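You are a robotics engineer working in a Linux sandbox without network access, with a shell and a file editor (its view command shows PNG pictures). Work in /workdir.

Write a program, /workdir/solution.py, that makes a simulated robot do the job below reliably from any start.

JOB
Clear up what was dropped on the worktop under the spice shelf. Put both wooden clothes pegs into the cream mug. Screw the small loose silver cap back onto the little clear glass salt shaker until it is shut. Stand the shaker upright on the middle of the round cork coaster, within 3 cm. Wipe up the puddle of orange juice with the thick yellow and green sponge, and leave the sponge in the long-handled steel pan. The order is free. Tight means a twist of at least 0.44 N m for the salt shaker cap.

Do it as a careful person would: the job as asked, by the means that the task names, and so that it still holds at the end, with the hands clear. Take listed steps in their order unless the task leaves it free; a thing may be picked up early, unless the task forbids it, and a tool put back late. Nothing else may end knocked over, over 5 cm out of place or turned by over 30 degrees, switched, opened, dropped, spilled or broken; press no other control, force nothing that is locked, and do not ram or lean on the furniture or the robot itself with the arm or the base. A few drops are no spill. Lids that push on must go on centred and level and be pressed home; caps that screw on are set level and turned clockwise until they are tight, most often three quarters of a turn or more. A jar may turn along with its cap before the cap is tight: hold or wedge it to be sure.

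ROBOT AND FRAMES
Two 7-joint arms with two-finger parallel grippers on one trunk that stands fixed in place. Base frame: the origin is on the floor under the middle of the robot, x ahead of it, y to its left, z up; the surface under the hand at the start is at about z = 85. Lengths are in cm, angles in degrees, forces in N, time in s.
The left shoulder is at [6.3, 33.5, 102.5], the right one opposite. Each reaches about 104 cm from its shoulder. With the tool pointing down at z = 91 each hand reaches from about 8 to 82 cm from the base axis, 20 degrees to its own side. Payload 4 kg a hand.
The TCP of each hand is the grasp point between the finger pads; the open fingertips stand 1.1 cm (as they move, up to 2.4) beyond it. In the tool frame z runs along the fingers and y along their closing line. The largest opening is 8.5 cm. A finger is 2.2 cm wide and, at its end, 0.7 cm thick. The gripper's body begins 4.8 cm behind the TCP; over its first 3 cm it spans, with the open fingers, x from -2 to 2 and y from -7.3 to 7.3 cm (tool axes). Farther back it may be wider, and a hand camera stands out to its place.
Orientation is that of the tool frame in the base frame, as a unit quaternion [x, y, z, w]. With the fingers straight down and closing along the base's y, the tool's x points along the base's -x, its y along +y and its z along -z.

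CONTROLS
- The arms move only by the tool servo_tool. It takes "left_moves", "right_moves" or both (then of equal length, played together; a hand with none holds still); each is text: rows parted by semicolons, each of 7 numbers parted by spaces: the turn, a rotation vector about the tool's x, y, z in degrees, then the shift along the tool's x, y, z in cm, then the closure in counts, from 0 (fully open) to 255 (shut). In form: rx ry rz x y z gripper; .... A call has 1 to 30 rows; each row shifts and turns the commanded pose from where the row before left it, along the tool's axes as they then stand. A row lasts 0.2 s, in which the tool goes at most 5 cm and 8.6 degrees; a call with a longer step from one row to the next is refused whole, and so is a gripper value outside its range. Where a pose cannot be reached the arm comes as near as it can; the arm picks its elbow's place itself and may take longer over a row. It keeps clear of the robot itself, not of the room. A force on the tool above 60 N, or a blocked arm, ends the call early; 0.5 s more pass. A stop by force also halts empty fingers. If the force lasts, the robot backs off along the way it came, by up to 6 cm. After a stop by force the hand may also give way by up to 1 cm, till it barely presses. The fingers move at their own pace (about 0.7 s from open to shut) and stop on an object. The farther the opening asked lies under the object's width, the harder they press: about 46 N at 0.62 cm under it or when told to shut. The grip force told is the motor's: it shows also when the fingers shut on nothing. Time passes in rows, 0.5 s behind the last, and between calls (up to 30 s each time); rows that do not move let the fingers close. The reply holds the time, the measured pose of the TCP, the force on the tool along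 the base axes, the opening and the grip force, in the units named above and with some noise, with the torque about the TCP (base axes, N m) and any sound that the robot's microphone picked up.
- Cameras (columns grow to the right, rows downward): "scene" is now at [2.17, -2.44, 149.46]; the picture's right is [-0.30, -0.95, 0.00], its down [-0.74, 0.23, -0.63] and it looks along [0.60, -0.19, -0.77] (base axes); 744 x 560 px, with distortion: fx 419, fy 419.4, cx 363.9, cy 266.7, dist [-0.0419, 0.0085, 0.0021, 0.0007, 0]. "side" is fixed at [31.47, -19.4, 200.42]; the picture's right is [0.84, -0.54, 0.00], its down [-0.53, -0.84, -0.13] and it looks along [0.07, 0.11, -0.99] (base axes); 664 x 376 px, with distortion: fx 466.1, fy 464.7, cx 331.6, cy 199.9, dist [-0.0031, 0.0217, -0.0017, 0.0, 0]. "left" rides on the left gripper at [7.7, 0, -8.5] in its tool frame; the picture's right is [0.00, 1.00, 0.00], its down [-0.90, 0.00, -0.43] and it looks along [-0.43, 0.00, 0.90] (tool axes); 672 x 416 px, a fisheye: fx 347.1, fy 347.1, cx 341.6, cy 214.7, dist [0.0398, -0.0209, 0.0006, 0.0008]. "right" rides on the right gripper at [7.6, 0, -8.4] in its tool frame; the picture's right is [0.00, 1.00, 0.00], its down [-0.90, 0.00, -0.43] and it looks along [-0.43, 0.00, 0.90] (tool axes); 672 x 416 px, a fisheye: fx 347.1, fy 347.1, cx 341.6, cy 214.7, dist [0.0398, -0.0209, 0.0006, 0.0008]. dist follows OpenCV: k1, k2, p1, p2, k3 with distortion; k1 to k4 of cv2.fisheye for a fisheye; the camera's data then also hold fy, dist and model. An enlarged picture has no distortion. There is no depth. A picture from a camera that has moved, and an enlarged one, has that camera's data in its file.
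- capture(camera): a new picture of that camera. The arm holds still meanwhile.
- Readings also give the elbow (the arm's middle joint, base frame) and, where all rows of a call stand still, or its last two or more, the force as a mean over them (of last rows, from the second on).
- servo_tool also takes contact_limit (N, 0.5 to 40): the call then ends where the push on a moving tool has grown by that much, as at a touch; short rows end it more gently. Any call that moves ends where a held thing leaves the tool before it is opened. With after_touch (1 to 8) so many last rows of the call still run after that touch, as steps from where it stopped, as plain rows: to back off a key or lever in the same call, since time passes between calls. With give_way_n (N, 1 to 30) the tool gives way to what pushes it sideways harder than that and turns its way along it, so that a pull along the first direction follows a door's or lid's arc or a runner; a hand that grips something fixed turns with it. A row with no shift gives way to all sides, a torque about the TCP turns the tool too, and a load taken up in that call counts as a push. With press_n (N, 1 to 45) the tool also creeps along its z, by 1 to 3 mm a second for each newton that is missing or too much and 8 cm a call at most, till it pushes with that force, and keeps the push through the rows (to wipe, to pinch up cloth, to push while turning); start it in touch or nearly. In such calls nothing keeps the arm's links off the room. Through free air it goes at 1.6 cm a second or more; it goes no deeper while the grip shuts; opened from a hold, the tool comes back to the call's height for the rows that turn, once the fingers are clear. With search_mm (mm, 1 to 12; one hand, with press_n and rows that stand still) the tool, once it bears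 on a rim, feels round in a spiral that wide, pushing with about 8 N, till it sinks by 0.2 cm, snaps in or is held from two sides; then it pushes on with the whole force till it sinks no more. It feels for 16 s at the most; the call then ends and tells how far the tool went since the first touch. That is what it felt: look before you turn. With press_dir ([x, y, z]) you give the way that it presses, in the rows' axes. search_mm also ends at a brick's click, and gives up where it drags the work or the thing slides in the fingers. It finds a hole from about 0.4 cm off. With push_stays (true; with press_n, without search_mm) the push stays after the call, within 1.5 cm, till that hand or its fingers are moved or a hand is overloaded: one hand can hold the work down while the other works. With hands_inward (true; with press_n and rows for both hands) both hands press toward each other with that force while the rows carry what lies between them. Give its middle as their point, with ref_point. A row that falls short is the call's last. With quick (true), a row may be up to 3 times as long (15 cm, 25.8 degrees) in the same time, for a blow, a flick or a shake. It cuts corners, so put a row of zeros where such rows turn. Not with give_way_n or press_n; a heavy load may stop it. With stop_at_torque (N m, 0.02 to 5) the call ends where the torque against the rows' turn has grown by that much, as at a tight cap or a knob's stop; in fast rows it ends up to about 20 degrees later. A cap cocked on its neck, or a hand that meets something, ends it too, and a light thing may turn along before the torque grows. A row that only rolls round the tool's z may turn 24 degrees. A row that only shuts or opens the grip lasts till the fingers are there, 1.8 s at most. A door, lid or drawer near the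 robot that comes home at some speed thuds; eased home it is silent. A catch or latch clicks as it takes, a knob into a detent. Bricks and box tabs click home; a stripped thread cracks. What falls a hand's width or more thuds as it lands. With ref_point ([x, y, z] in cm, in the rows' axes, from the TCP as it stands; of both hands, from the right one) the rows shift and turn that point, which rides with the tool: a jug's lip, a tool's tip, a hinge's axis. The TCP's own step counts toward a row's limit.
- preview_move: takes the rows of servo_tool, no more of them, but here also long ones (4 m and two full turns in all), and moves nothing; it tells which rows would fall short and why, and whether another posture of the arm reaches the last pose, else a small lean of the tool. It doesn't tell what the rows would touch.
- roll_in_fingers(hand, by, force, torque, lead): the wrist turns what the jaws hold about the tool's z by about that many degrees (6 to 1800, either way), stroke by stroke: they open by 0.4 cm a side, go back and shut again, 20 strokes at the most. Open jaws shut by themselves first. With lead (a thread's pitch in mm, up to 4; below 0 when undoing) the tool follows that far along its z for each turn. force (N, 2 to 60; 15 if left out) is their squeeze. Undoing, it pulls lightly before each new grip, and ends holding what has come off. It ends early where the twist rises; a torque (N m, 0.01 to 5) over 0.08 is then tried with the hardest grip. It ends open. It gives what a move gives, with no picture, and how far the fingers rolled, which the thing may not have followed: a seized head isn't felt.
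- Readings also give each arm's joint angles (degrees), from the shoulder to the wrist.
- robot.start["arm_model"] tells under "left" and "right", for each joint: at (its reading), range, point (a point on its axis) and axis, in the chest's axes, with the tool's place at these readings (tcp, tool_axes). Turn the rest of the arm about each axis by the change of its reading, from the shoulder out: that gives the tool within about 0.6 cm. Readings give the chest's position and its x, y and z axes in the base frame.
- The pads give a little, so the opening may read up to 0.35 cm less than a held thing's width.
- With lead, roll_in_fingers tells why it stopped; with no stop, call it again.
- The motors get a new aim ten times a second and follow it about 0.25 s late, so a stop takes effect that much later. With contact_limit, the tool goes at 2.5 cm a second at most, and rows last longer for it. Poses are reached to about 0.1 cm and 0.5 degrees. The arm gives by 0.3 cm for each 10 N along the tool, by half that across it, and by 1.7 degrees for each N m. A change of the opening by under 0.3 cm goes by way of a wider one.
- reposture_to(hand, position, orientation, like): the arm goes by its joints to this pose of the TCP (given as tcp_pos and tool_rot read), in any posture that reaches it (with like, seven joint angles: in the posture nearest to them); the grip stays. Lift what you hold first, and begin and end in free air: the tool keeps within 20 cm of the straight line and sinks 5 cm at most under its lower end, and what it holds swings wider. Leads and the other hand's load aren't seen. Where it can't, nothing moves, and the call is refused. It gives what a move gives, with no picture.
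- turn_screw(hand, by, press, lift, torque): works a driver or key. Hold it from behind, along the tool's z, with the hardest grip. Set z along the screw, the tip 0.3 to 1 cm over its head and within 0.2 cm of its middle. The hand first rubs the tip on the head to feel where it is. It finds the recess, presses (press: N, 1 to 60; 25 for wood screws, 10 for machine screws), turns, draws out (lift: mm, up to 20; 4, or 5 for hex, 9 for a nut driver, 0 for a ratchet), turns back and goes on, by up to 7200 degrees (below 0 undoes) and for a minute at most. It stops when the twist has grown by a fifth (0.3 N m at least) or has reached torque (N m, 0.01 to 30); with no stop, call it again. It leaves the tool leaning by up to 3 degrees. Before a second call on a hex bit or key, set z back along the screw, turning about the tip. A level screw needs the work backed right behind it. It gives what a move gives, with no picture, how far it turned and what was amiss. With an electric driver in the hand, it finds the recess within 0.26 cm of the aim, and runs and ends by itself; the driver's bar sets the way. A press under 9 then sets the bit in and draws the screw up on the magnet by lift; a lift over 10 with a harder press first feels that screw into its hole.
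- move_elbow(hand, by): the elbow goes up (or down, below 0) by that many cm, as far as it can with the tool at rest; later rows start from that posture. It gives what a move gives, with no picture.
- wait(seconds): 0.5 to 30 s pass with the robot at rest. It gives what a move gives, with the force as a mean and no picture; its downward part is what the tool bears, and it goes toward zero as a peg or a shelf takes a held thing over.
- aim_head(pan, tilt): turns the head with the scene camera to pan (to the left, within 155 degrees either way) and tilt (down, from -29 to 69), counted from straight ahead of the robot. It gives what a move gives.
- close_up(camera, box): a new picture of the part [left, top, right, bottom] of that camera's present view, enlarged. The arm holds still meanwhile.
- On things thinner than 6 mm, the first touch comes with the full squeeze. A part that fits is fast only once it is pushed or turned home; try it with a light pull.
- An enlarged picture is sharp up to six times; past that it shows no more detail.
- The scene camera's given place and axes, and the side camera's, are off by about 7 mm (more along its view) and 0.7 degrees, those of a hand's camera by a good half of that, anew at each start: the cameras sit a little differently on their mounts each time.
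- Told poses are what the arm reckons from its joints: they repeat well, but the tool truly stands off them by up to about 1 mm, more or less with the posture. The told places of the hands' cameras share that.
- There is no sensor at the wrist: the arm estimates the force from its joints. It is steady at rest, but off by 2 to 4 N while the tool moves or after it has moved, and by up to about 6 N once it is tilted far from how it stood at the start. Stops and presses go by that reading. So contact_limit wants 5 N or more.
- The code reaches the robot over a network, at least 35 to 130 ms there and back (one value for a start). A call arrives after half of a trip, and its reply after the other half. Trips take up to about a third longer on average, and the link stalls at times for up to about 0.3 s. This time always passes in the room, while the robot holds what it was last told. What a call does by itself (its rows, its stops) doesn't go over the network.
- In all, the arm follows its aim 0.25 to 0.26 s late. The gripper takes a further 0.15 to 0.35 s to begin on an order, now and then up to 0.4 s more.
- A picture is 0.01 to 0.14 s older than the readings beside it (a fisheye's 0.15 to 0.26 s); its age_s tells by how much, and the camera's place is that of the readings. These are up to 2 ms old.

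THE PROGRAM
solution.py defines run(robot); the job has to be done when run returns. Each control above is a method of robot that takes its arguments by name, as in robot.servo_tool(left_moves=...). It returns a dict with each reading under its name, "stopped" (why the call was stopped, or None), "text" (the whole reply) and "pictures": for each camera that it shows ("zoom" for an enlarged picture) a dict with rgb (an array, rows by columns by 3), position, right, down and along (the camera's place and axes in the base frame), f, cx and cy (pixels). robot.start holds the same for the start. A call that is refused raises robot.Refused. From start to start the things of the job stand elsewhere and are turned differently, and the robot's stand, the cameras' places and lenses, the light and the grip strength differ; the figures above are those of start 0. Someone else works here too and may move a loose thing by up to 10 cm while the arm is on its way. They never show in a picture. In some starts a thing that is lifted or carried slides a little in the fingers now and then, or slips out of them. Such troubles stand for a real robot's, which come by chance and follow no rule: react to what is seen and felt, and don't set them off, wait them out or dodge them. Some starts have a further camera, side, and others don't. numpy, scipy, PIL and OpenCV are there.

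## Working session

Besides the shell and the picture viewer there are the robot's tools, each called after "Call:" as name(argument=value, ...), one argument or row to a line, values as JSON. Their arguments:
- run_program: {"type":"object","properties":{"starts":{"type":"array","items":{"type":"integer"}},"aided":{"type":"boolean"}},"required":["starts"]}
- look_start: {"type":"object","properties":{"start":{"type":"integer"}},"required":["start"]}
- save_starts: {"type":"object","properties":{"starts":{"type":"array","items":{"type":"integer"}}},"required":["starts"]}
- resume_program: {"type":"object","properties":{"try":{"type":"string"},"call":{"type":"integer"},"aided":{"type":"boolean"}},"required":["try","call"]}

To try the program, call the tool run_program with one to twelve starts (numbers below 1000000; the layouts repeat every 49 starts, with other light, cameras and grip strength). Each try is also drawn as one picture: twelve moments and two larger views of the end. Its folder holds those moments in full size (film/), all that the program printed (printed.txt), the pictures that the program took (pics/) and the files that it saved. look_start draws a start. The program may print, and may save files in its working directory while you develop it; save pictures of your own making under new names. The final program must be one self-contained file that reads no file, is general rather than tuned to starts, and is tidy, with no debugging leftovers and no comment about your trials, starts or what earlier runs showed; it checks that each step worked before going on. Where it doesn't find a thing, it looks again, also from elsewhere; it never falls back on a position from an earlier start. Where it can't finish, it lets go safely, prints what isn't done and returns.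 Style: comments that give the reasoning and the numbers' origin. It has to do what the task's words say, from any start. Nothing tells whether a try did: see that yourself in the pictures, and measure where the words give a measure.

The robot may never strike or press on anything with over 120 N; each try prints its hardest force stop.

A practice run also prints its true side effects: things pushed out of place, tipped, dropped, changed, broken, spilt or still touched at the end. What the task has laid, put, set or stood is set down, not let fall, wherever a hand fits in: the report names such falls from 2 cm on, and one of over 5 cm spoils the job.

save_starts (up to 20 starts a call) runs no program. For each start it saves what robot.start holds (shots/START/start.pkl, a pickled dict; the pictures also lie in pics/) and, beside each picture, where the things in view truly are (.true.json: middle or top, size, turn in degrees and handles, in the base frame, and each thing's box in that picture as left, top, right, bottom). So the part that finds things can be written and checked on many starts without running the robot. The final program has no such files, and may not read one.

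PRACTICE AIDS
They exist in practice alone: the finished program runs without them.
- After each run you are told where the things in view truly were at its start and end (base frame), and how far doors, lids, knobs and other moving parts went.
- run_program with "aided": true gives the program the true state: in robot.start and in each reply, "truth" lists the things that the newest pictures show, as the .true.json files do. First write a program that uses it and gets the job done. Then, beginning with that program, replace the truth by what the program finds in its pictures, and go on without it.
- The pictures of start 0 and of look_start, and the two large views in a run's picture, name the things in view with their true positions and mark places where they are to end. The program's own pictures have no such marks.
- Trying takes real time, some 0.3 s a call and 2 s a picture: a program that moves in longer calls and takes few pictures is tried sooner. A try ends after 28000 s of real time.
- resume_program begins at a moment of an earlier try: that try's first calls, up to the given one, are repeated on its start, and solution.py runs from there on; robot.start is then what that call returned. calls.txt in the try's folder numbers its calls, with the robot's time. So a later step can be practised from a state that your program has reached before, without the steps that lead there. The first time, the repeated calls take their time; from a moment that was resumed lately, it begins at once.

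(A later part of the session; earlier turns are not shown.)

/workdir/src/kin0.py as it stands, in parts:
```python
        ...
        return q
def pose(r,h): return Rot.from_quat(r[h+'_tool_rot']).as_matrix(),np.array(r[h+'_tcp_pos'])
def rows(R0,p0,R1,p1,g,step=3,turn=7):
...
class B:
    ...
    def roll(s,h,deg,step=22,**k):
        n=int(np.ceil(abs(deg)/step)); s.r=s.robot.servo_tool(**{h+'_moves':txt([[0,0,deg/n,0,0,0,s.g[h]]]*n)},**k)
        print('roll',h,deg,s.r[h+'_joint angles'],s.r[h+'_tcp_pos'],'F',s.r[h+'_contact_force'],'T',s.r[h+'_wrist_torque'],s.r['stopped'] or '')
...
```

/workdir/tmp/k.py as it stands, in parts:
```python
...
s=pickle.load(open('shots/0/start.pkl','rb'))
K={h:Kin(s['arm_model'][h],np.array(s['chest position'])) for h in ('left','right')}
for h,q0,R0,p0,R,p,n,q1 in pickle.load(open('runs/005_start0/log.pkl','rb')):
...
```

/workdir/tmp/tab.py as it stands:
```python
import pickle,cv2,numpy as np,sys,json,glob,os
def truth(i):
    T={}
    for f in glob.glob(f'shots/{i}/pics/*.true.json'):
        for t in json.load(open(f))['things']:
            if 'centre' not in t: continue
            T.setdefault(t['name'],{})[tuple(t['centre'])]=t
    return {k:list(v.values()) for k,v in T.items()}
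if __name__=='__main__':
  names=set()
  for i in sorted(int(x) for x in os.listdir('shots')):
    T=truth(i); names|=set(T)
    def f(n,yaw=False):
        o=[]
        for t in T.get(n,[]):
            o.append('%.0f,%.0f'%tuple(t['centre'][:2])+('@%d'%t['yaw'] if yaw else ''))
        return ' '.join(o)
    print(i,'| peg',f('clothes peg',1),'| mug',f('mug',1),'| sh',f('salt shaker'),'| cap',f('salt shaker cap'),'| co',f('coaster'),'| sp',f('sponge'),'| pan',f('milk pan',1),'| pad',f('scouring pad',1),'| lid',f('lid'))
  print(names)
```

View /workdir/tmp/m0.png

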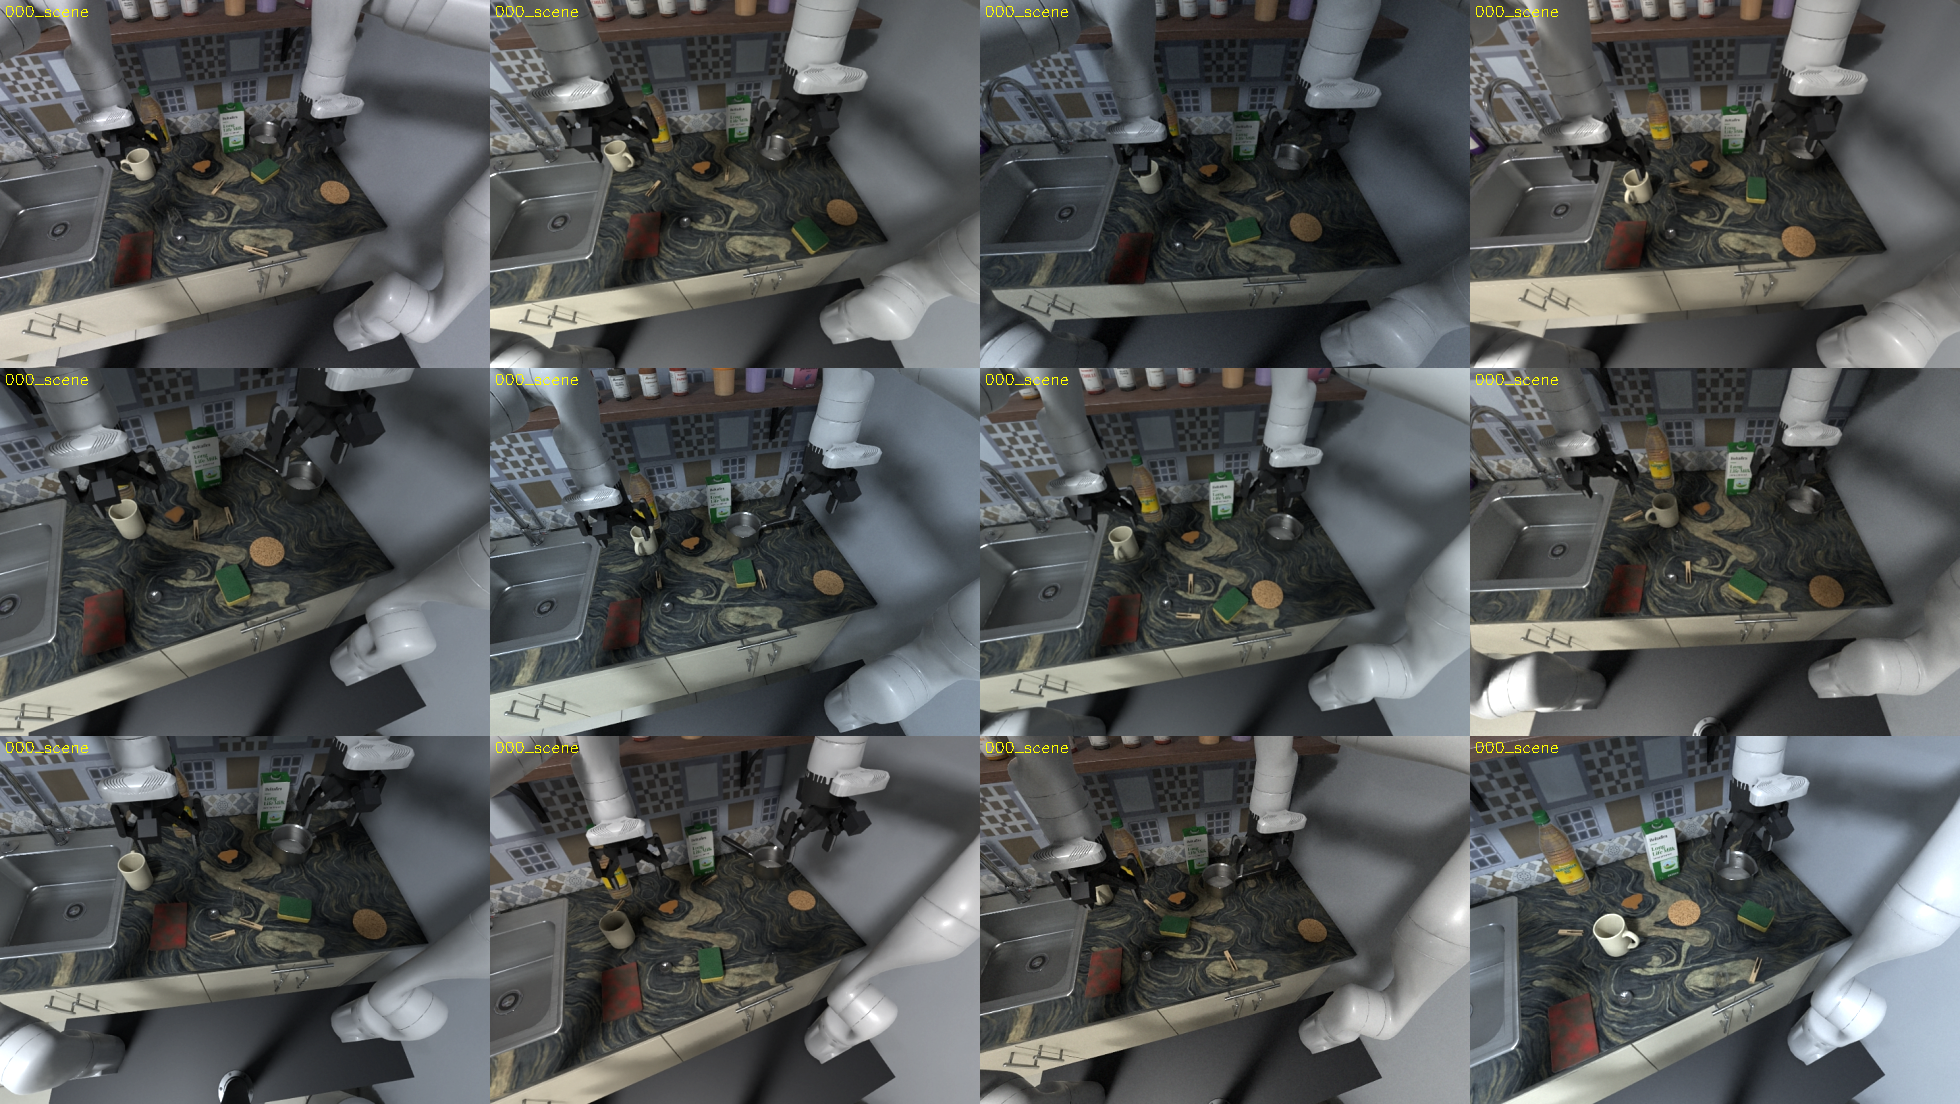

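```bash
cd /workdir; cat > tmp/t2.py <<'E'
import sys; sys.path.insert(0,'tmp')
from tab import *
for i in range(30):
    T=truth(i); s=pickle.load(open(f'shots/{i}/start.pkl','rb'))
    def f(n,yaw=False): return ' '.join('%.1f,%.1f'%tuple(t['centre'][:2])+('@%d'%t['yaw'] if yaw else '') for t in T.get(n,[])[:1])
    print(i,'ca',f('long life milk carton',1),'bo',f('sunflower oil bottle'),'| L',np.round(s['left_tcp_pos']).astype(int),np.round(s['left_joint angles']).astype(int),'R',np.round(s['right_tcp_pos']).astype(int),np.round(s['right_joint angles']).astype(int))
print(s['arm_model']['right'])
E
python3 tmp/t2.py
```

```text
0 ca  bo  | L [ 36   9 114] [ 32  10  -8  78   1  92 141] R [ 43 -33 114] [-52  25 -83  79  25  97 153]
1 ca  bo  | L [ 44  13 114] [  7  18 -30  70   9  94 145] R [ 38 -25 114] [-50  23 -93  85  23  96 139]
2 ca  bo  | L [ 35  13 121] [ 31   6  -3  69   0 104 146] R [ 33 -18 121] [ 29   1   0  75   0 104 151]
3 ca  bo  | L [ 36  10 114] [ 32   9  -6  80   1  92 142] R [ 33 -18 121] [ 29   1   0  76   0 103 151]
4 ca  bo  | L [ 34  16 117] [ 16   2 -16  82   1  96 148] R [ 34 -16 122] [ 29   3  -2  71   0 106 149]
5 ca  bo  | L [ 37   6 117] [ 41  14   0  68   0  98 139] R [ 30 -23 124] [ 76  -9  42  77   6 109 148]
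6 ca  bo  | L [ 44  14 114] [  6  18 -32  70   9  94 145] R [ 37 -27 120] [ 11   1   0  77   0 101 169]
7 ca  bo  | L [ 43  17 114] [  2  14 -30  75   7  93 149] R [ 41 -20 116] [-15  13 -45  75   9  96 151]
8 ca 71.8,-14.0@-90 bo  | L [ 41  20 114] [-12  12 -41  79   8  92 152] R [ 42 -18 114] [ -7  14 -39  76   9  93 149]
9 ca  bo  | L [ 37   7 116] [ 32  13 -11  71   2  97 138] R [ 39 -24 117] [128 -19  89  80  19 100 144]
10 ca  bo 77.5,10.0 | L [ 46   1 114] [ 24  33 -34  49  18 102 130] R [ 32 -33 122] [103 -29  54  82  26 114 138]
11 ca  bo  | L [ 36  12 116] [ 39   7   5  78   0  96 145] R [ 41 -22 114] [-33  17 -70  81  16  93 145]
12 ca 70.9,-19.0@-90 bo  | L [ 38  48 114] [  20    5   52   86   -4   91 -149] R [ 37 -28 116] [112 -23  70  87  22 101 141]
13 ca  bo  | L [ 37   9 114] [ 37  10  -1  78   0  92 142] R [ 32 -21 122] [ 88  -7  53  79   6 105 147]
14 ca  bo  | L [ 37   7 114] [ 35  12  -6  76   1  92 139] R [ 36 -29 121] [ 99 -14  72  78  13 106 156]
15 ca 70.3,-9.0@-90 bo  | L [ 43  15 114] [  0  17 -36  73  10  94 146] R [ 42 -19 114] [-11  14 -43  77   9  92 149]
16 ca  bo  | L [ 37   7 116] [ 38  13  -2  71   0  97 140] R [ 40 -23 118] [130 -19  90  78  19 102 144]
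17 ca  bo  | L [ 43  15 114] [  5  16 -29  73   8  93 148] R [ 34 -16 120] [ 32   3   1  76   0 102 149]
18 ca  bo 77.5,10.0 | L [ 46   2 114] [ 35  28  -5  53   2 100 141] R [ 35 -30 120] [111 -27  63  81  25 110 138]
19 ca  bo  | L [ 36  10 114] [ 32  10  -6  79   1  92 141] R [ 39 -24 117] [-41  17 -80  76  17 100 145]
20 ca 72.9,-9.0@-90 bo  | L [ 41  20 114] [ -9  12 -37  79   7  92 153] R [ 44 -13 114] [  7  18 -30  70   9  94 145]
21 ca  bo  | L [ 44  13 114] [ 10  18 -26  69   8  94 145] R [ 39 -25 114] [-49  23 -93  85  23  96 139]
22 ca  bo  | L [ 38  -2 114] [ 51  22   6  62  -2  96 134] R [ 33 -43 122] [ -13   -2    7   76    0  106 -160]
23 ca  bo  | L [ 37   9 119] [ 39  11   1  67   0 102 142] R [ 28 -25 124] [ 80 -13  41  78   9 112 144]
24 ca  bo  | L [ 36  10 119] [ 38  10   0  67   0 102 142] R [ 41 -21 114] [-29  16 -66  80  15  93 146]
25 ca  bo  | L [ 37   7 117] [ 39  13  -1  70   0  97 140] R [ 37 -27 117] [107 -15  76  86  15  98 151]
26 ca  bo  | L [ 36  11 117] [ 32   9  -5  74   1  98 143] R [ 40 -22 116] [-32  15 -67  77  14  97 148]
27 ca  bo  | L [ 35  14 122] [ 26   6  -7  68   1 106 146] R [ 35 -13 118] [ 33   6  -2  76   0  98 145]
28 ca  bo  | L [ 35  14 121] [ 31   6  -3  70   0 104 146] R [ 42 -19 114] [-12  15 -45  77  10  93 148]
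29 ca  bo  | L [ 44  15 114] [  5  17 -30  72   8  94 147] R [ 38 -26 118] [-54  20 -93  80  20 101 144]
{'at': [-53.54, 19.71, -92.92, 79.49, 20.13, 100.91, 144.32], 'range': [[-175.0, 175.0], [-126.0, 126.0], [-175.0, 175.0], [2.0, 145.0], [-175.0, 175.0], [-117.0, 117.0], [-175.0, 175.0]], 'point': [[6.0, -33.0, -12.84], [5.57, -33.32, 0.0], [9.27, -39.4, 19.81], [13.11, -44.65, 39.83], [29.36, -32.26, 43.97], [37.81, -26.19, 45.97], [37.8, -26.2, 29.23]], 'axis': [[0.0, 0.0, 1.0], [0.8042, 0.5943, 0.0], [-0.2005, 0.2712, -0.9414], [-0.5997, 0.7259, 0.3368], [-0.7983, -0.572, -0.1887], [-0.5823, 0.813, -0.0012], [-0.0002, 0.0013, 1.0]], 'slides': [False, False, False, False, False, False, False], 'tcp': [37.8, -26.22, 15.02], 'tool_axes': [[-1.0, 0.0012, -0.0002], [0.0012, 1.0, -0.0013], [0.0002, -0.0013, -1.0]]}
```

```bash
cd /workdir; mkdir -p old; mv src/kin0.py old/; cat > src/10_geometry.py <<'E'
import itertools
from dataclasses import dataclass, replace

import cv2
import numpy as np
from scipy import ndimage, optimize
from scipy.spatial.transform import Rotation

HANDS = ("left", "right")
TABLE = 85.0  # height of the worktop, from the task


# ---------------------------------------------------------------------------
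# Poses
#
# A pose is [x, y, z, lean_x, lean_y, yaw].  The yaw is the heading of the
# hand's camera side while the fingers point down; the lean then swings the
# fingertips towards (lean_x, lean_y) by that vector's length in degrees.
# Unlike quaternions these numbers say which way round the wrist has to roll.
# ---------------------------------------------------------------------------

def rotation(vector):
    """Matrices of rotation vectors in degrees, for any leading shape."""
    vector = np.asarray(vector, float)
    flat = Rotation.from_rotvec(vector.reshape(-1, 3), degrees=True)
    return flat.as_matrix().reshape(vector.shape + (3,))


def rotation_vector(matrix):
    return Rotation.from_matrix(matrix).as_rotvec(degrees=True)


def heading(angle):
    return np.array([np.cos(np.radians(angle)), np.sin(np.radians(angle))])


def bearing(vector):
    return float(np.degrees(np.arctan2(vector[1], vector[0])))


def wrap(angle, period=360):
    return (angle + period / 2) % period - period / 2


def make_pose(xy, z, yaw, lean=0.0, towards=None):
    """By default the hand leans so that its camera comes on top."""
    return np.r_[xy[:2], z, lean * heading(yaw if towards is None else towards), yaw]


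def axes_of(pose):
    """The tool's x, y and z as columns, for any leading shape."""
    pose = np.asarray(pose, float)
    zero = np.zeros(pose.shape[:-1])
    lean = rotation(np.stack([pose[..., 4], -pose[..., 3], zero], -1))
    return lean @ rotation(np.stack([zero, zero, pose[..., 5]], -1)) * [1, -1, -1]


def pose_of(position, axes):
    lean = np.degrees(np.arccos(np.clip(-axes[2, 2], -1, 1))) * heading(bearing(axes[:, 2]))
    upright = rotation([-lean[1], lean[0], 0]) @ axes
    return np.r_[position, lean, bearing(upright[:, 0])]


def shifted(pose, x=0.0, y=0.0, z=0.0, yaw=0.0):
    return pose + np.array([x, y, z, 0, 0, yaw])


def placed(pose, point, target):
    """The pose, moved so that a point in the tool's frame comes to the target."""
    return np.r_[np.asarray(target) - axes_of(pose) @ point, pose[3:]]


def steps_between(a, b, shift, turn):
    """How many steps of at most this shift and turn lead from pose a to pose b."""
    change = np.asarray(b) - a
    angle = np.linalg.norm(change[..., 3:], axis=-1)
    return np.maximum(np.linalg.norm(change[..., :3], axis=-1) / shift, angle / turn)
E
cat > src/20_arm.py <<'E'


# ---------------------------------------------------------------------------
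# The robot's shape and kinematics
# ---------------------------------------------------------------------------

FULL_OPENING = 8.53  # as read with the gripper at 0 counts; it is linear down to 255


def counts_for(opening):
    return int(np.clip(round(255 * (1 - opening / FULL_OPENING)), 0, 255))


def tip_reach(opening):
    """How far the fingertips stand beyond the TCP.  The fingers swing on
    5.75 cm links, which gives the stated 1.1 cm when open and 2.4 near shut."""
    return np.sqrt(5.75 ** 2 - (3.7 - (FULL_OPENING - opening) / 2) ** 2) - 3.3


def hand_spheres(opening):
    """Spheres (x, y, z, radius; tool frame) that fill the hand: the task's
    measures of fingers, body and camera, and the wrist as pictures show it."""
    tip, pad = tip_reach(opening), opening / 2
    knuckle = pad + 2.55
    side = [(0.7, pad + 0.4, tip - back, 0.42) for back in (0.4, 1.2, 2.1, 3.0)]
    side += [(0.5, pad + 0.9, tip - 2.6, 0.7), (0.5, pad + 1.6, tip - 3.9, 0.9),
             (1.2, knuckle, tip - 5.1, 0.8), (1.1, (knuckle + 1.3) / 2, (tip - 12.9) / 2, 0.9)]
    spheres = [(sx * x, sy * y, z, r) for x, y, z, r in side for sx in (-1, 1) for sy in (-1, 1)]
    for sy in (-1, 1):
        spheres += [(0, sy * (knuckle + 5.4) / 2, -5.6, 1.3), (0, sy * (4.4 + pad / 3), -7.8, 1.6),
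                    (0, sy * 2.0, -8.4, 2.5), (5.4, sy * 2.4, -15.5, 2.7)]
    spheres += [(7.7, 0, -8.5, 2.1), (5.0, 0, -10.5, 1.8), (-3.7, 0, -12.0, 1.5),
                (0, 0, -11.5, 3.9), (0, 0, -15.0, 4.4), (0, 0, -19.0, 4.5),
                (0, 0, -23.0, 4.5), (0, 0, -27.0, 5.0)]
    return np.array(spheres, float)


class Arm:
    """Kinematics from robot.start["arm_model"], for many postures at once."""

    # Spheres along shoulder - elbow - wrist: (link, share of its length, radius).
    LINKS = ([(0, s, 5.6) for s in (0.15, 0.3, 0.45, 0.6, 0.75, 0.88)] + [(1, 0.0, 7.0)]
             + [(1, s, 5.3) for s in (0.2, 0.4, 0.6, 0.8)] + [(1, 1.0, 5.8)])

    def __init__(self, model, chest_position, chest_axes):
        chest = np.array(chest_axes, float)
        self.at = np.array(model["at"], float)
        self.range = np.array(model["range"], float)
        self.points = np.array(model["point"]) @ chest + chest_position
        self.tcp = np.array(model["tcp"]) @ chest + chest_position
        self.tool = (np.array(model["tool_axes"]) @ chest).T
        axes = np.array(model["axis"]) @ chest
        self.axes = axes / np.linalg.norm(axes, axis=1, keepdims=True)
        self.cross = np.array([np.cross(np.eye(3), axis) for axis in self.axes])
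        self.shoulder = self.points[1]

    def forward(self, joints):
        """For (n, 7) angles: joint points, joint axes, tool axes and TCP."""
        angles = np.radians(joints - self.at)[..., None, None]
        turns = np.eye(3) + np.sin(angles) * self.cross + (1 - np.cos(angles)) * (self.cross @ self.cross)
        total = np.broadcast_to(np.eye(3), (len(joints), 3, 3))
        points, axes = [np.broadcast_to(self.points[0], (len(joints), 3))], []
        for i, link in enumerate(np.diff(np.vstack([self.points, self.tcp]), axis=0)):
            axes.append(total @ self.axes[i])
            total = total @ turns[:, i]
            points.append(points[-1] + total @ link)
        return np.stack(points[:7], 1), np.stack(axes, 1), total @ self.tool, points[7]

    def follow(self, joints, tool, tcp, rounds=2):
        """Moves the joints to the given tool poses by the least change, which is
        how servo_tool places the elbow while no joint is at its limit."""
        for _ in range(rounds):
            points, axes, now, at = self.forward(joints)
            # Metres and radians weigh the same.
            jacobian = np.concatenate([np.cross(axes, at[:, None] - points) / 100, axes], 2)
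            error = np.concatenate([(tcp - at) / 100, np.cross(now, tool, axis=1).sum(2) / 2], 1)
            normal = jacobian.transpose(0, 2, 1) @ jacobian + 1e-4 * np.eye(6)
            joints = joints + np.degrees(jacobian @ np.linalg.solve(normal, error[..., None]))[..., 0]
        return joints

    def spheres(self, joints, hand):
        """Centres (n, m, 3) and radii (m) of the hand's spheres and the links'."""
        points, _, tool, tcp = self.forward(joints)
        bones = points[:, [1, 3, 5]]
        links = [bones[:, i] + share * (bones[:, i + 1] - bones[:, i]) for i, share, _ in self.LINKS]
        centres = np.concatenate([tcp[:, None] + hand[:, :3] @ tool.transpose(0, 2, 1), np.stack(links, 1)], 1)
        return centres, np.r_[hand[:, 3], [radius for _, _, radius in self.LINKS]]

    def slack(self, joints):
        """Degrees to the nearest joint limit.  An elbow that is nearly straight
        counts as one, for the arm then has no reach left."""
        room = np.minimum(joints - self.range[:, 0], self.range[:, 1] - joints)
        return np.minimum(room.min(-1), joints[..., 3] - 12)

    def elbow_up(self, pose):
        """The posture for a pose with the elbow straight above the arm's line
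        and the wrist furthest from its limits."""
        tool, tcp = axes_of(pose)[None], pose[None, :3]
        wrist = tcp[0] - 31 * tool[0, :, 2] - self.shoulder  # joint 6 lies 31 cm behind the TCP
        seeds = np.array([[bearing(wrist) * self.axes[0, 2], 15, 0, 85, 0, 70, roll] for roll in (-120, 0, 120)], float)
        for _ in range(25):
            seeds = self.follow(seeds, tool, tcp, 1)
            seeds[:, 0] -= 0.5 * seeds[:, 2]  # trade the upper arm's twist for the first joint
            seeds[:, 2] *= 0.5
        seeds = wrap(self.follow(seeds, tool, tcp, 4))
        return seeds[np.argmax(self.slack(seeds) - 100 * np.linalg.norm(self.forward(seeds)[3] - tcp, axis=1))]


# ---------------------------------------------------------------------------
# Obstacles
# ---------------------------------------------------------------------------

@dataclass
class Solid:
    """An upright prism over a rounded rectangle; with a wall, only its rim."""
    name: str
    xy: np.ndarray
    top: float
    half: tuple = (0.0, 0.0)
    radius: float = 0.0
    yaw: float = 0.0
    wall: float = 0.0
    bottom: float = 0.0

    def distance(self, points):
        offset = points[..., :2] - np.asarray(self.xy, points.dtype)
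        c, s = heading(self.yaw).astype(points.dtype)
        u = np.abs(offset[..., 0] * c + offset[..., 1] * s) - float(self.half[0])
        v = np.abs(offset[..., 1] * c - offset[..., 0] * s) - float(self.half[1])
        flat = np.hypot(np.maximum(u, 0), np.maximum(v, 0)) + np.minimum(np.maximum(u, v), 0) - self.radius
        if self.wall:
            flat = np.maximum(flat, -flat - self.wall)
        rise = np.maximum(points[..., 2] - self.top, self.bottom - points[..., 2])
        return np.hypot(np.maximum(flat, 0), np.maximum(rise, 0)) + np.minimum(np.maximum(flat, rise), 0)


def block(name, x, y, z):
    return Solid(name, np.array([np.mean(x), np.mean(y)]), z[1], (np.ptp(x) / 2, np.ptp(y) / 2), bottom=z[0])
E
cat > tmp/t3.py <<'E'
import pickle,time
exec(open('src/10_geometry.py').read()+open('src/20_arm.py').read())
for i in (0,9,12,22):
  s=pickle.load(open(f'shots/{i}/start.pkl','rb'))
  for h in HANDS:
    A=Arm(s['arm_model'][h],s['chest position'],s['chest axes'])
    q=np.array([s[h+'_joint angles']]); P,ax,R,p=A.forward(q)
    ps=pose_of(np.array(s[h+'_tcp_pos']),Rotation.from_quat(s[h+'_tool_rot']).as_matrix())
    print(i,h,A.axes[0],np.round(p[0]-s[h+'_tcp_pos'],2),np.round(ps,1),np.round(A.elbow_up(ps)),np.round(A.elbow_up(make_pose([30,36 if h=='left' else -34],112,0))),np.round(A.elbow_up(make_pose([50,0],100,10,30))))
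ps=np.array([1,2,3,20,-35,130.]); print(pose_of(ps[:3],axes_of(ps)),axes_of(make_pose([0,0],0,0,30)))
q=np.repeat(q,200,0); t=time.time()
for k in range(40): A.follow(q,R,p)
print(time.time()-t, len(hand_spheres(3)), tip_reach(8.53),tip_reach(1.6))
E
python3 tmp/t3.py
```

```text
0 left [ 0.  0. -1.] [-0.03 -0.01 -0.04] [ 36.5   9.1 114.    0.    0.  180. ] [ 38.  10.  -0.  78.   0.  92. 142.] [ -7. -10.   0. 102.   0.  88.   7.] [ 51.  25.   0.  91.  33.  53. -79.]
0 right [0. 0. 1.] [ 0.01  0.03 -0.01] [ 43.3 -32.9 114.    0.    0.  179.9] [ -0.   8.  -0.  81.  -0.  91. 180.] [ -3. -10.   0. 102.  -0.  88.   3.] [ 46.  20.  -0.  99.  28.  39. -55.]
9 left [ 0.  0. -1.] [-0.01  0.06 -0.02] [ 36.9   7.3 116.4   0.    0.  180. ] [ 39.  12.  -0.  71.  -0.  97. 141.] [ -8. -10.   0. 102.  -0.  88.   8.] [ 51.  25.   0.  91.  33.  53. -79.]
9 right [0. 0. 1.] [ 0.03 -0.06 -0.02] [ 3.940e+01 -2.360e+01  1.171e+02 -0.000e+00  1.000e-01 -1.799e+02] [ 16.   5.  -0.  79.  -0.  97. 165.] [ -3. -10.   0. 102.  -0.  88.   3.] [ 46.  20.  -0.  99.  28.  39. -55.]
12 left [ 0.  0. -1.] [ 0.03 -0.06  0.02] [3.76e+01 4.80e+01 1.14e+02 1.00e-01 1.00e-01 1.80e+02] [ -26.    5.    0.   84.    0.   91. -154.] [ -7. -10.   0. 102.   0.  88.   7.] [ 51.  25.   0.  91.  33.  53. -79.]
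12 right [0. 0. 1.] [ 0.03 -0.03 -0.  ] [ 36.6 -27.8 116.5   0.    0.  180. ] [  9.  -0.   0.  85.  -0.  95. 171.] [ -3. -10.   0. 102.  -0.  88.   3.] [ 46.  20.  -0.  99.  28.  39. -55.]
22 left [ 0.  0. -1.] [-0.07 -0.01 -0.01] [ 3.76e+01 -2.10e+00  1.14e+02  1.00e-01 -1.00e-01 -1.80e+02] [ 48.  22.  -0.  61.   0.  96. 132.] [ -7. -10.   0. 102.   0.  88.   7.] [ 51.  25.   0.  91.  33.  53. -79.]
22 right [0. 0. 1.] [ 0.04  0.05 -0.03] [ 33.3 -43.  122.2   0.    0.  180. ] [ -20.   -2.    0.   76.    0.  106. -160.] [ -3. -10.   0. 102.   0.  88.   3.] [ 46.  20.  -0.  99.  28.  39. -55.]
[  1.   2.   3.  20. -35. 130.] [[ 0.8660254 -0.         0.5      ]
 [ 0.        -1.        -0.       ]
 [ 0.5       -0.        -0.8660254]]
0.0496065616607666 48 1.101420225336363 2.445195819117047
```

```bash
cd /workdir; cat > src/30_view.py <<'E'


# ---------------------------------------------------------------------------
# Pictures and maps
# ---------------------------------------------------------------------------

class Grid:
    """A map of a level patch: rows run along x, columns along y."""

    def __init__(self, x, y, step):
        self.step = step
        self.x, self.y = np.arange(x[0], x[1], step), np.arange(y[0], y[1], step)
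        self.xy = np.stack(np.meshgrid(self.x, self.y, indexing="ij"), -1)

    @classmethod
    def around(cls, xy, reach, step):
        return cls((xy[0] - reach, xy[0] + reach), (xy[1] - reach, xy[1] + reach), step)

    def at_height(self, z):
        return np.dstack([self.xy, np.full(self.xy.shape[:2], z)])

    def place(self, cell):
        return np.array([self.x[0], self.y[0]]) + self.step * np.asarray(cell)

    def cell(self, xy):
        return (np.asarray(xy) - [self.x[0], self.y[0]]) / self.step


class View:
    """A picture with its camera's place and the part that the robot leaves free."""

    def __init__(self, camera, picture, robot_spheres):
        self.camera = camera
        self.rgb = np.asarray(picture["rgb"], np.float32)
        self.model, self.dist = picture.get("model"), picture.get("dist")
        self.focal = np.array([picture["f"], picture.get("fy", picture["f"])])
        self.centre = np.array([picture["cx"], picture["cy"]])
        self.told_position = np.array(picture["position"], float)
        axes = np.array([picture["right"], picture["down"], picture["along"]], float).T
        self.told_axes = Rotation.from_matrix(axes).as_matrix()
        self.mount(np.zeros(6))
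        self.free = self.clear_of(robot_spheres)

    def mount(self, error):
        """Corrects the camera's place by a shift and a turn in its own axes."""
        self.position = self.told_position + self.told_axes @ error[:3]
        self.axes = self.told_axes @ rotation(error[3:])

    def project(self, points):
        local = (np.asarray(points) - self.position) @ self.axes
        flat = local[..., :2] / np.maximum(local[..., 2:], 1e-3)
        square = (flat ** 2).sum(-1, keepdims=True)
        if self.model == "fisheye":
            radius = np.sqrt(square) + 1e-9
            angle = np.arctan(radius)
            flat = flat * angle * np.polyval(np.r_[self.dist[::-1], 1], angle ** 2) / radius
        elif self.model:
            k1, k2, p1, p2, k3 = self.dist
            square = np.minimum(square, 4)  # the polynomial folds back far outside the picture
            flat = (flat * np.polyval([k3, k2, k1, 1], square) + square * [p2, p1]
                    + 2 * flat * (flat @ [p2, p1])[..., None])
        return flat * self.focal + self.centre

    def rays(self, pixels):
        flat = ((np.asarray(pixels, float) - self.centre) / self.focal).reshape(-1, 1, 2)
        if self.model:
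            lens = cv2.fisheye if self.model == "fisheye" else cv2
            flat = lens.undistortPoints(flat, np.eye(3), np.array(self.dist, float))
        rays = np.c_[flat.reshape(-1, 2), np.ones(len(flat))] @ self.axes.T
        return rays / np.linalg.norm(rays, axis=1, keepdims=True)

    def clear_of(self, spheres):
        """Mask of the pixels whose rays miss all the spheres."""
        height, width = self.rgb.shape[:2]
        coarse = np.stack(np.meshgrid(np.arange(2, width, 4), np.arange(2, height, 4)), -1)
        offsets = spheres[:, :3] - self.position
        ranges = np.linalg.norm(offsets, axis=1)
        outside = ranges > spheres[:, 3] + 0.3
        cones = np.sqrt(ranges[outside] ** 2 - spheres[outside, 3] ** 2)
        hidden = (self.rays(coarse) @ offsets[outside].T > cones).any(1).reshape(coarse.shape[:2])
        hidden = cv2.dilate(hidden.astype(np.uint8), np.ones((3, 3), np.uint8))
        free = 1 - cv2.resize(hidden, (width, height), interpolation=cv2.INTER_NEAREST)
        free[:3], free[-3:], free[:, :3], free[:, -3:] = 0, 0, 0, 0
        return free

    def sample(self, points, image=None):
        """The picture's values at a 2-D array of points, and where they count."""
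        pixels = self.project(points).astype(np.float32)
        values = cv2.remap(self.rgb if image is None else image, pixels, None, cv2.INTER_LINEAR,
                           borderMode=cv2.BORDER_REPLICATE)
        return values, cv2.remap(self.free, pixels, None, cv2.INTER_NEAREST) > 0

    def sharpness(self, points):
        """Pixels to a centimetre at these points."""
        return self.focal[0] / np.linalg.norm(np.asarray(points) - self.position, axis=-1)


def blur(image, sigma):
    return cv2.GaussianBlur(np.asarray(image, np.float32), (0, 0), sigma)
E
cat > tmp/lib.py <<'E'
import pickle,time,glob,json,sys,os
sys.path.insert(0,'/workdir/tmp')
for f in sorted(glob.glob('/workdir/src/[0-9]*.py')): exec(compile(open(f).read(),f,'exec'))
def start_views(i):
    s=pickle.load(open(f'/workdir/shots/{i}/start.pkl','rb'))
    sp=[]
    for h in HANDS:
        A=Arm(s['arm_model'][h],s['chest position'],s['chest axes'])
        c,r=A.spheres(np.array([s[h+'_joint angles']]),hand_spheres(8.53)); sp.append(np.c_[c[0],r])
    sp=np.vstack(sp)
    return s,{k:View(k,p,sp) for k,p in s['pictures'].items()}
def show(img,gain=1.5): return np.clip(img*gain,0,255).astype(np.uint8)[::-1,::-1]
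def save(f,img): cv2.imwrite(f,np.ascontiguousarray(img[...,::-1]) if img.ndim==3 else img)
def tile(ims,cols):
    ims=[np.dstack([i]*3) if i.ndim==2 else i for i in ims]
    h=max(i.shape[0] for i in ims); w=max(i.shape[1] for i in ims)
    ims=[np.pad(i,((0,h-i.shape[0]+2),(0,w-i.shape[1]+2),(0,0))) for i in ims]
    while len(ims)%cols: ims.append(np.zeros_like(ims[0]))
    return np.vstack([np.hstack(ims[k:k+cols]) for k in range(0,len(ims),cols)])
E
cat > tmp/t4.py <<'E'
from lib import *
ims=[]
for i in (0,3,10,25):
    s,V=start_views(i)
    g=Grid((10,110),(-75,45),0.3)
    for k in ('scene','left','right'):
        im,ok=V[k].sample(g.at_height(85)); im[~ok]=im[~ok]*0.5+[40,0,0]
        ims.append(show(im))
save('tmp/a.png',tile(ims,3))
E
python3 tmp/t4.py
```

```text
(no output)
```

View /workdir/tmp/a.png

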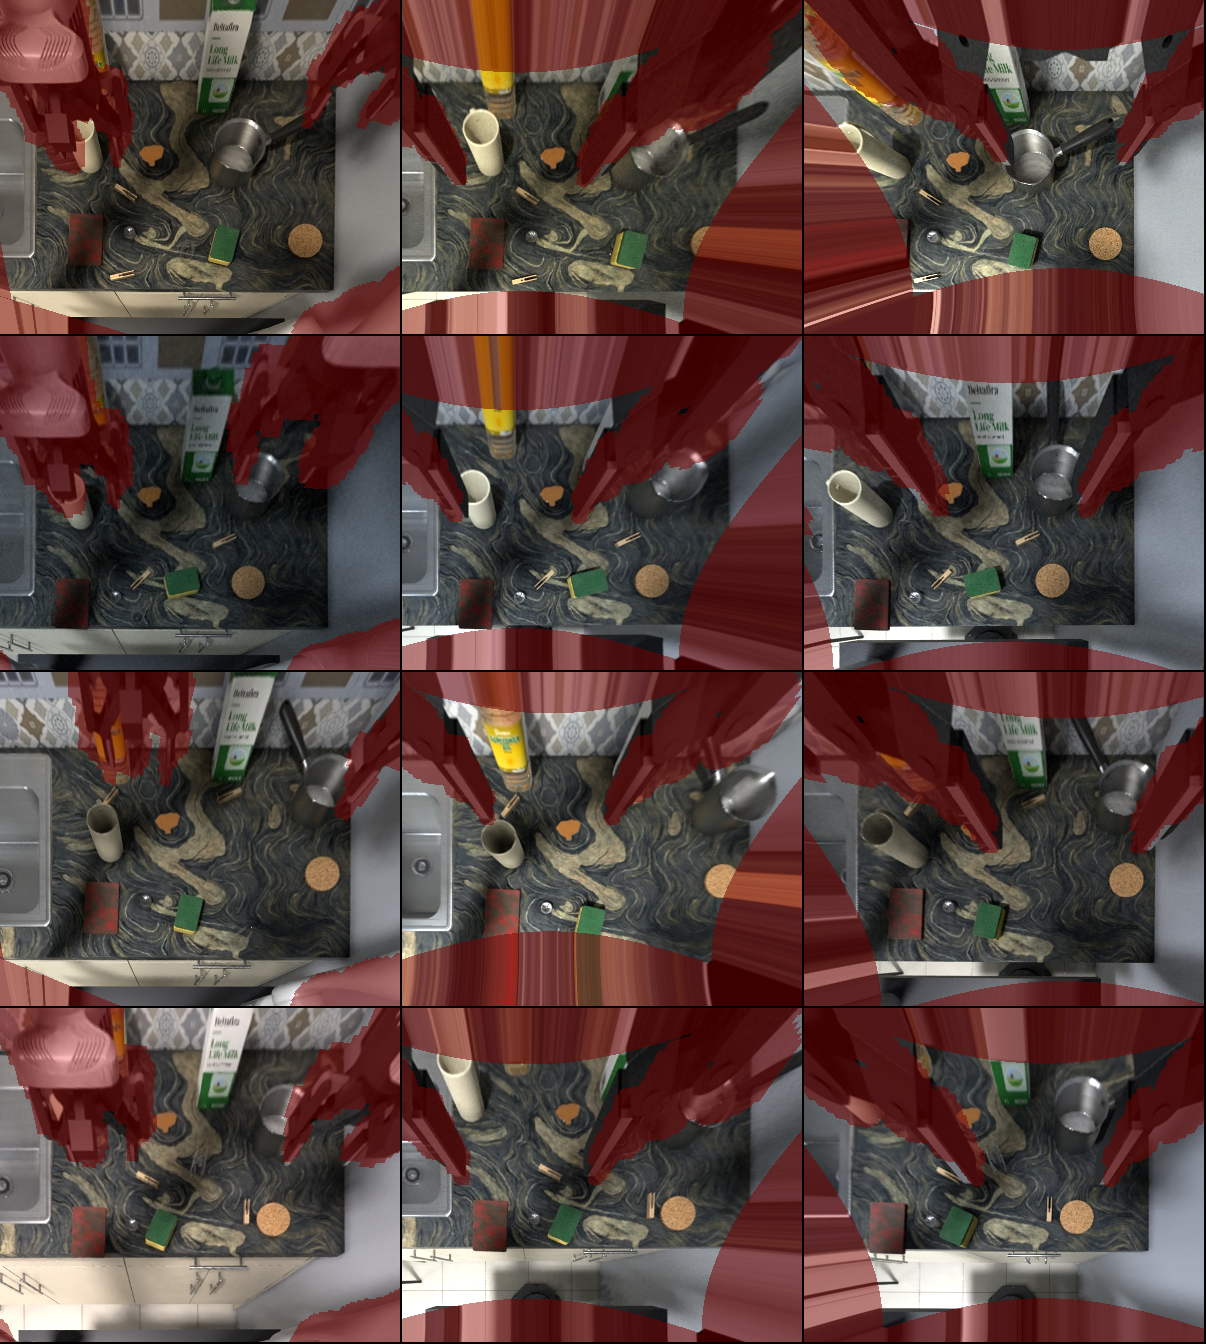

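```bash
cd /workdir; cat > tmp/t4.py <<'E'
from lib import *
ims=[]
for i,k in ((0,'right'),(25,'left')):
    s,V=start_views(i)
    v=V[k]; im=np.clip(v.rgb*2.5,0,255).astype(np.uint8).copy()
    cs,_=cv2.findContours(v.free,cv2.RETR_LIST,cv2.CHAIN_APPROX_NONE); cv2.drawContours(im,cs,-1,(255,0,0),1)
    ims.append(im)
save('tmp/a.png',tile(ims,2))
E
python3 tmp/t4.py
```

```text
(no output)
```

View /workdir/tmp/a.png

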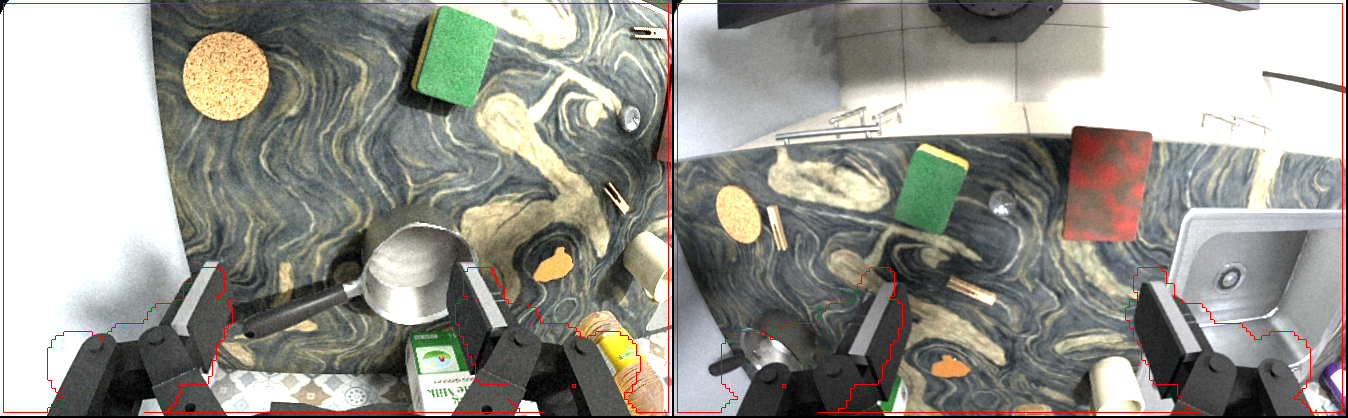

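```bash
cd /workdir; python3 - <<'E'
s=open('src/20_arm.py').read()
a=s.index("    side += [(0.5, pad + 0.9"); b=s.index("    spheres = [(sx * x")
s=s[:a]+'''    side += [(0.5, pad + 0.9, tip - 2.9, 0.65), (1.2, pad + 0.8, tip - 4.45, 0.85),
             (0.8, knuckle, tip - 5.1, 0.8), (1.2, (pad + 2.1) / 2, (tip - 12.2) / 2, 0.95)]
'''+s[b:]
open('src/20_arm.py','w').write(s)
E
cat > src/40_room.py <<'E'


# ---------------------------------------------------------------------------
# The room
# ---------------------------------------------------------------------------

@dataclass
class Room:
    """The worktop's front edge and back wall (x) and the wall on its right (y)."""
    front: float
    back: float
    side: float

    @classmethod
    def measure(cls, views):
        """The worktop is darker than all that borders it, so each border is the
        line along which the pictures most steadily get brighter outwards."""
        grid = Grid((10, 110), (-80, 30), 0.25)
        maps = [view.sample(grid.at_height(TABLE)) for view in views]

        def border(axis, outwards, span, along):
            across, other = (grid.x, grid.y) if axis == 0 else (grid.y, grid.x)
            keep = (other > along[0]) & (other < along[1])
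            votes, weight = np.zeros(len(across)), np.full(len(across), 0.2 * keep.sum())
            for rgb, seen in maps:
                light = np.moveaxis(np.log(rgb.mean(2) + 8), axis, 0)[:, keep]
                light = ndimage.uniform_filter(light, (5, 9))
                seen = ndimage.minimum_filter1d(np.moveaxis(seen, axis, 0)[:, keep], 13, axis=0)
                step = outwards * (np.roll(light, -3, 0) - np.roll(light, 3, 0))
                votes += (np.tanh(step / 0.4) * seen).sum(1)
                weight += seen.sum(1)
            score = np.where((across > span[0]) & (across < span[1]), votes / weight, -1)
            return float(across[np.argmax(score)])

        front = border(0, -1, (14, 48), (-40, 25))
        back = border(0, 1, (front + 45, 107), (-45, 25))
        return cls(front, back, border(1, -1, (-77, -42), (front + 3, back - 3)))

    def solids(self):
        """The fixtures, measured in pictures from the two walls: a shelf 22 cm
        deep, 46.5 cm over the worktop, with jars on it and brackets under it,
        and the tap, 110 to 121 cm from the side wall.  The robot's trunk is
        kept clear too, since rows would fall short near it."""
        return [block("wall", (-150, 200), (self.side - 50, self.side), (0, 300)),
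                block("back wall", (self.back, self.back + 50), (-200, 200), (0, 300)),
                block("worktop", (self.front, self.back + 50), (-200, 200), (0, TABLE)),
                block("shelf", (self.back - 22.5, self.back), (-200, 200), (TABLE + 46.5, 200)),
                block("brackets", (self.back - 9, self.back), (-200, 200), (TABLE + 35, 200)),
                block("tap", (self.back - 27, self.back), (self.side + 108, self.side + 123), (0, TABLE + 31)),
                Solid("trunk", np.zeros(2), 165, radius=10)]

    def grid(self, step):
        """The worktop from the side wall to the sink, which begins 88 cm from it."""
        return Grid((self.front - 1, self.back), (self.side, self.side + 90), step)
E
cat > tmp/t4.py <<'E'
from lib import *
for i in range(30):
    s,V=start_views(i); t=time.time()
    r=Room.measure([V[k] for k in ('scene','left','right')]); r2=Room.measure([V['scene']])
    print(i,r.front,r.back,r.side,'depth',r.back-r.front,'| scene',r2.front,r2.back,r2.side,'%.1f'%(time.time()-t))
E
python3 tmp/t4.py
```

```text
0 22.5 86.25 -55.25 depth 63.75 | scene 22.5 86.5 -55.75 0.1
1 27.0 89.5 -55.25 depth 62.5 | scene 26.75 88.25 -55.5 0.1
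2 21.75 85.0 -55.0 depth 63.25 | scene 22.0 85.75 -54.75 0.1
3 22.5 85.75 -53.75 depth 63.25 | scene 22.25 83.5 -53.5 0.1
4 27.75 89.75 -54.75 depth 62.0 | scene 27.5 90.25 -55.25 0.1
5 22.75 85.75 -56.5 depth 63.0 | scene 22.5 85.25 -56.75 0.1
6 27.75 91.0 -55.5 depth 63.25 | scene 27.75 91.5 -55.25 0.1
7 23.0 86.25 -54.75 depth 63.25 | scene 23.0 86.75 -54.25 0.1
8 22.0 85.5 -55.5 depth 63.5 | scene 22.0 84.75 -54.75 0.1
9 22.0 85.5 -59.0 depth 63.5 | scene 21.75 86.0 -59.0 0.1
10 23.5 85.25 -60.25 depth 61.75 | scene 23.5 87.75 -60.25 0.1
11 22.25 86.25 -54.75 depth 64.0 | scene 22.5 86.5 -54.75 0.1
12 22.25 85.0 -59.25 depth 62.75 | scene 22.25 85.5 -59.5 0.1
13 22.5 85.25 -55.75 depth 62.75 | scene 22.75 86.25 -56.0 0.1
14 21.5 84.0 -59.0 depth 62.5 | scene 20.75 82.0 -59.0 0.1
15 22.25 85.0 -50.0 depth 62.75 | scene 22.25 85.0 -49.75 0.1
16 24.0 90.0 -60.0 depth 66.0 | scene 24.5 86.25 -59.25 0.1
17 22.25 85.25 -55.75 depth 63.0 | scene 22.25 85.75 -56.25 0.1
18 22.0 85.75 -59.75 depth 63.75 | scene 21.75 85.5 -60.0 0.1
19 27.5 89.5 -59.5 depth 62.0 | scene 27.25 89.0 -58.25 0.1
20 22.0 84.75 -48.5 depth 62.75 | scene 22.0 84.5 -47.75 0.1
21 23.0 85.5 -59.75 depth 62.5 | scene 23.0 85.5 -59.75 0.1
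22 23.0 85.25 -59.75 depth 62.25 | scene 23.0 84.75 -58.25 0.1
23 23.0 85.5 -60.5 depth 62.5 | scene 22.5 86.25 -61.25 0.2
24 26.5 90.0 -55.0 depth 63.5 | scene 26.25 89.75 -54.25 0.1
25 37.5 97.5 -59.25 depth 60.0 | scene 35.25 97.5 -58.5 0.1
26 22.75 85.5 -54.75 depth 62.75 | scene 22.75 85.5 -54.75 0.1
27 22.25 85.5 -54.25 depth 63.25 | scene 22.25 84.75 -53.5 0.1
28 22.5 83.75 -54.5 depth 61.25 | scene 22.5 86.25 -54.5 0.1
29 22.25 85.25 -54.75 depth 63.0 | scene 22.0 85.75 -54.75 0.1
```

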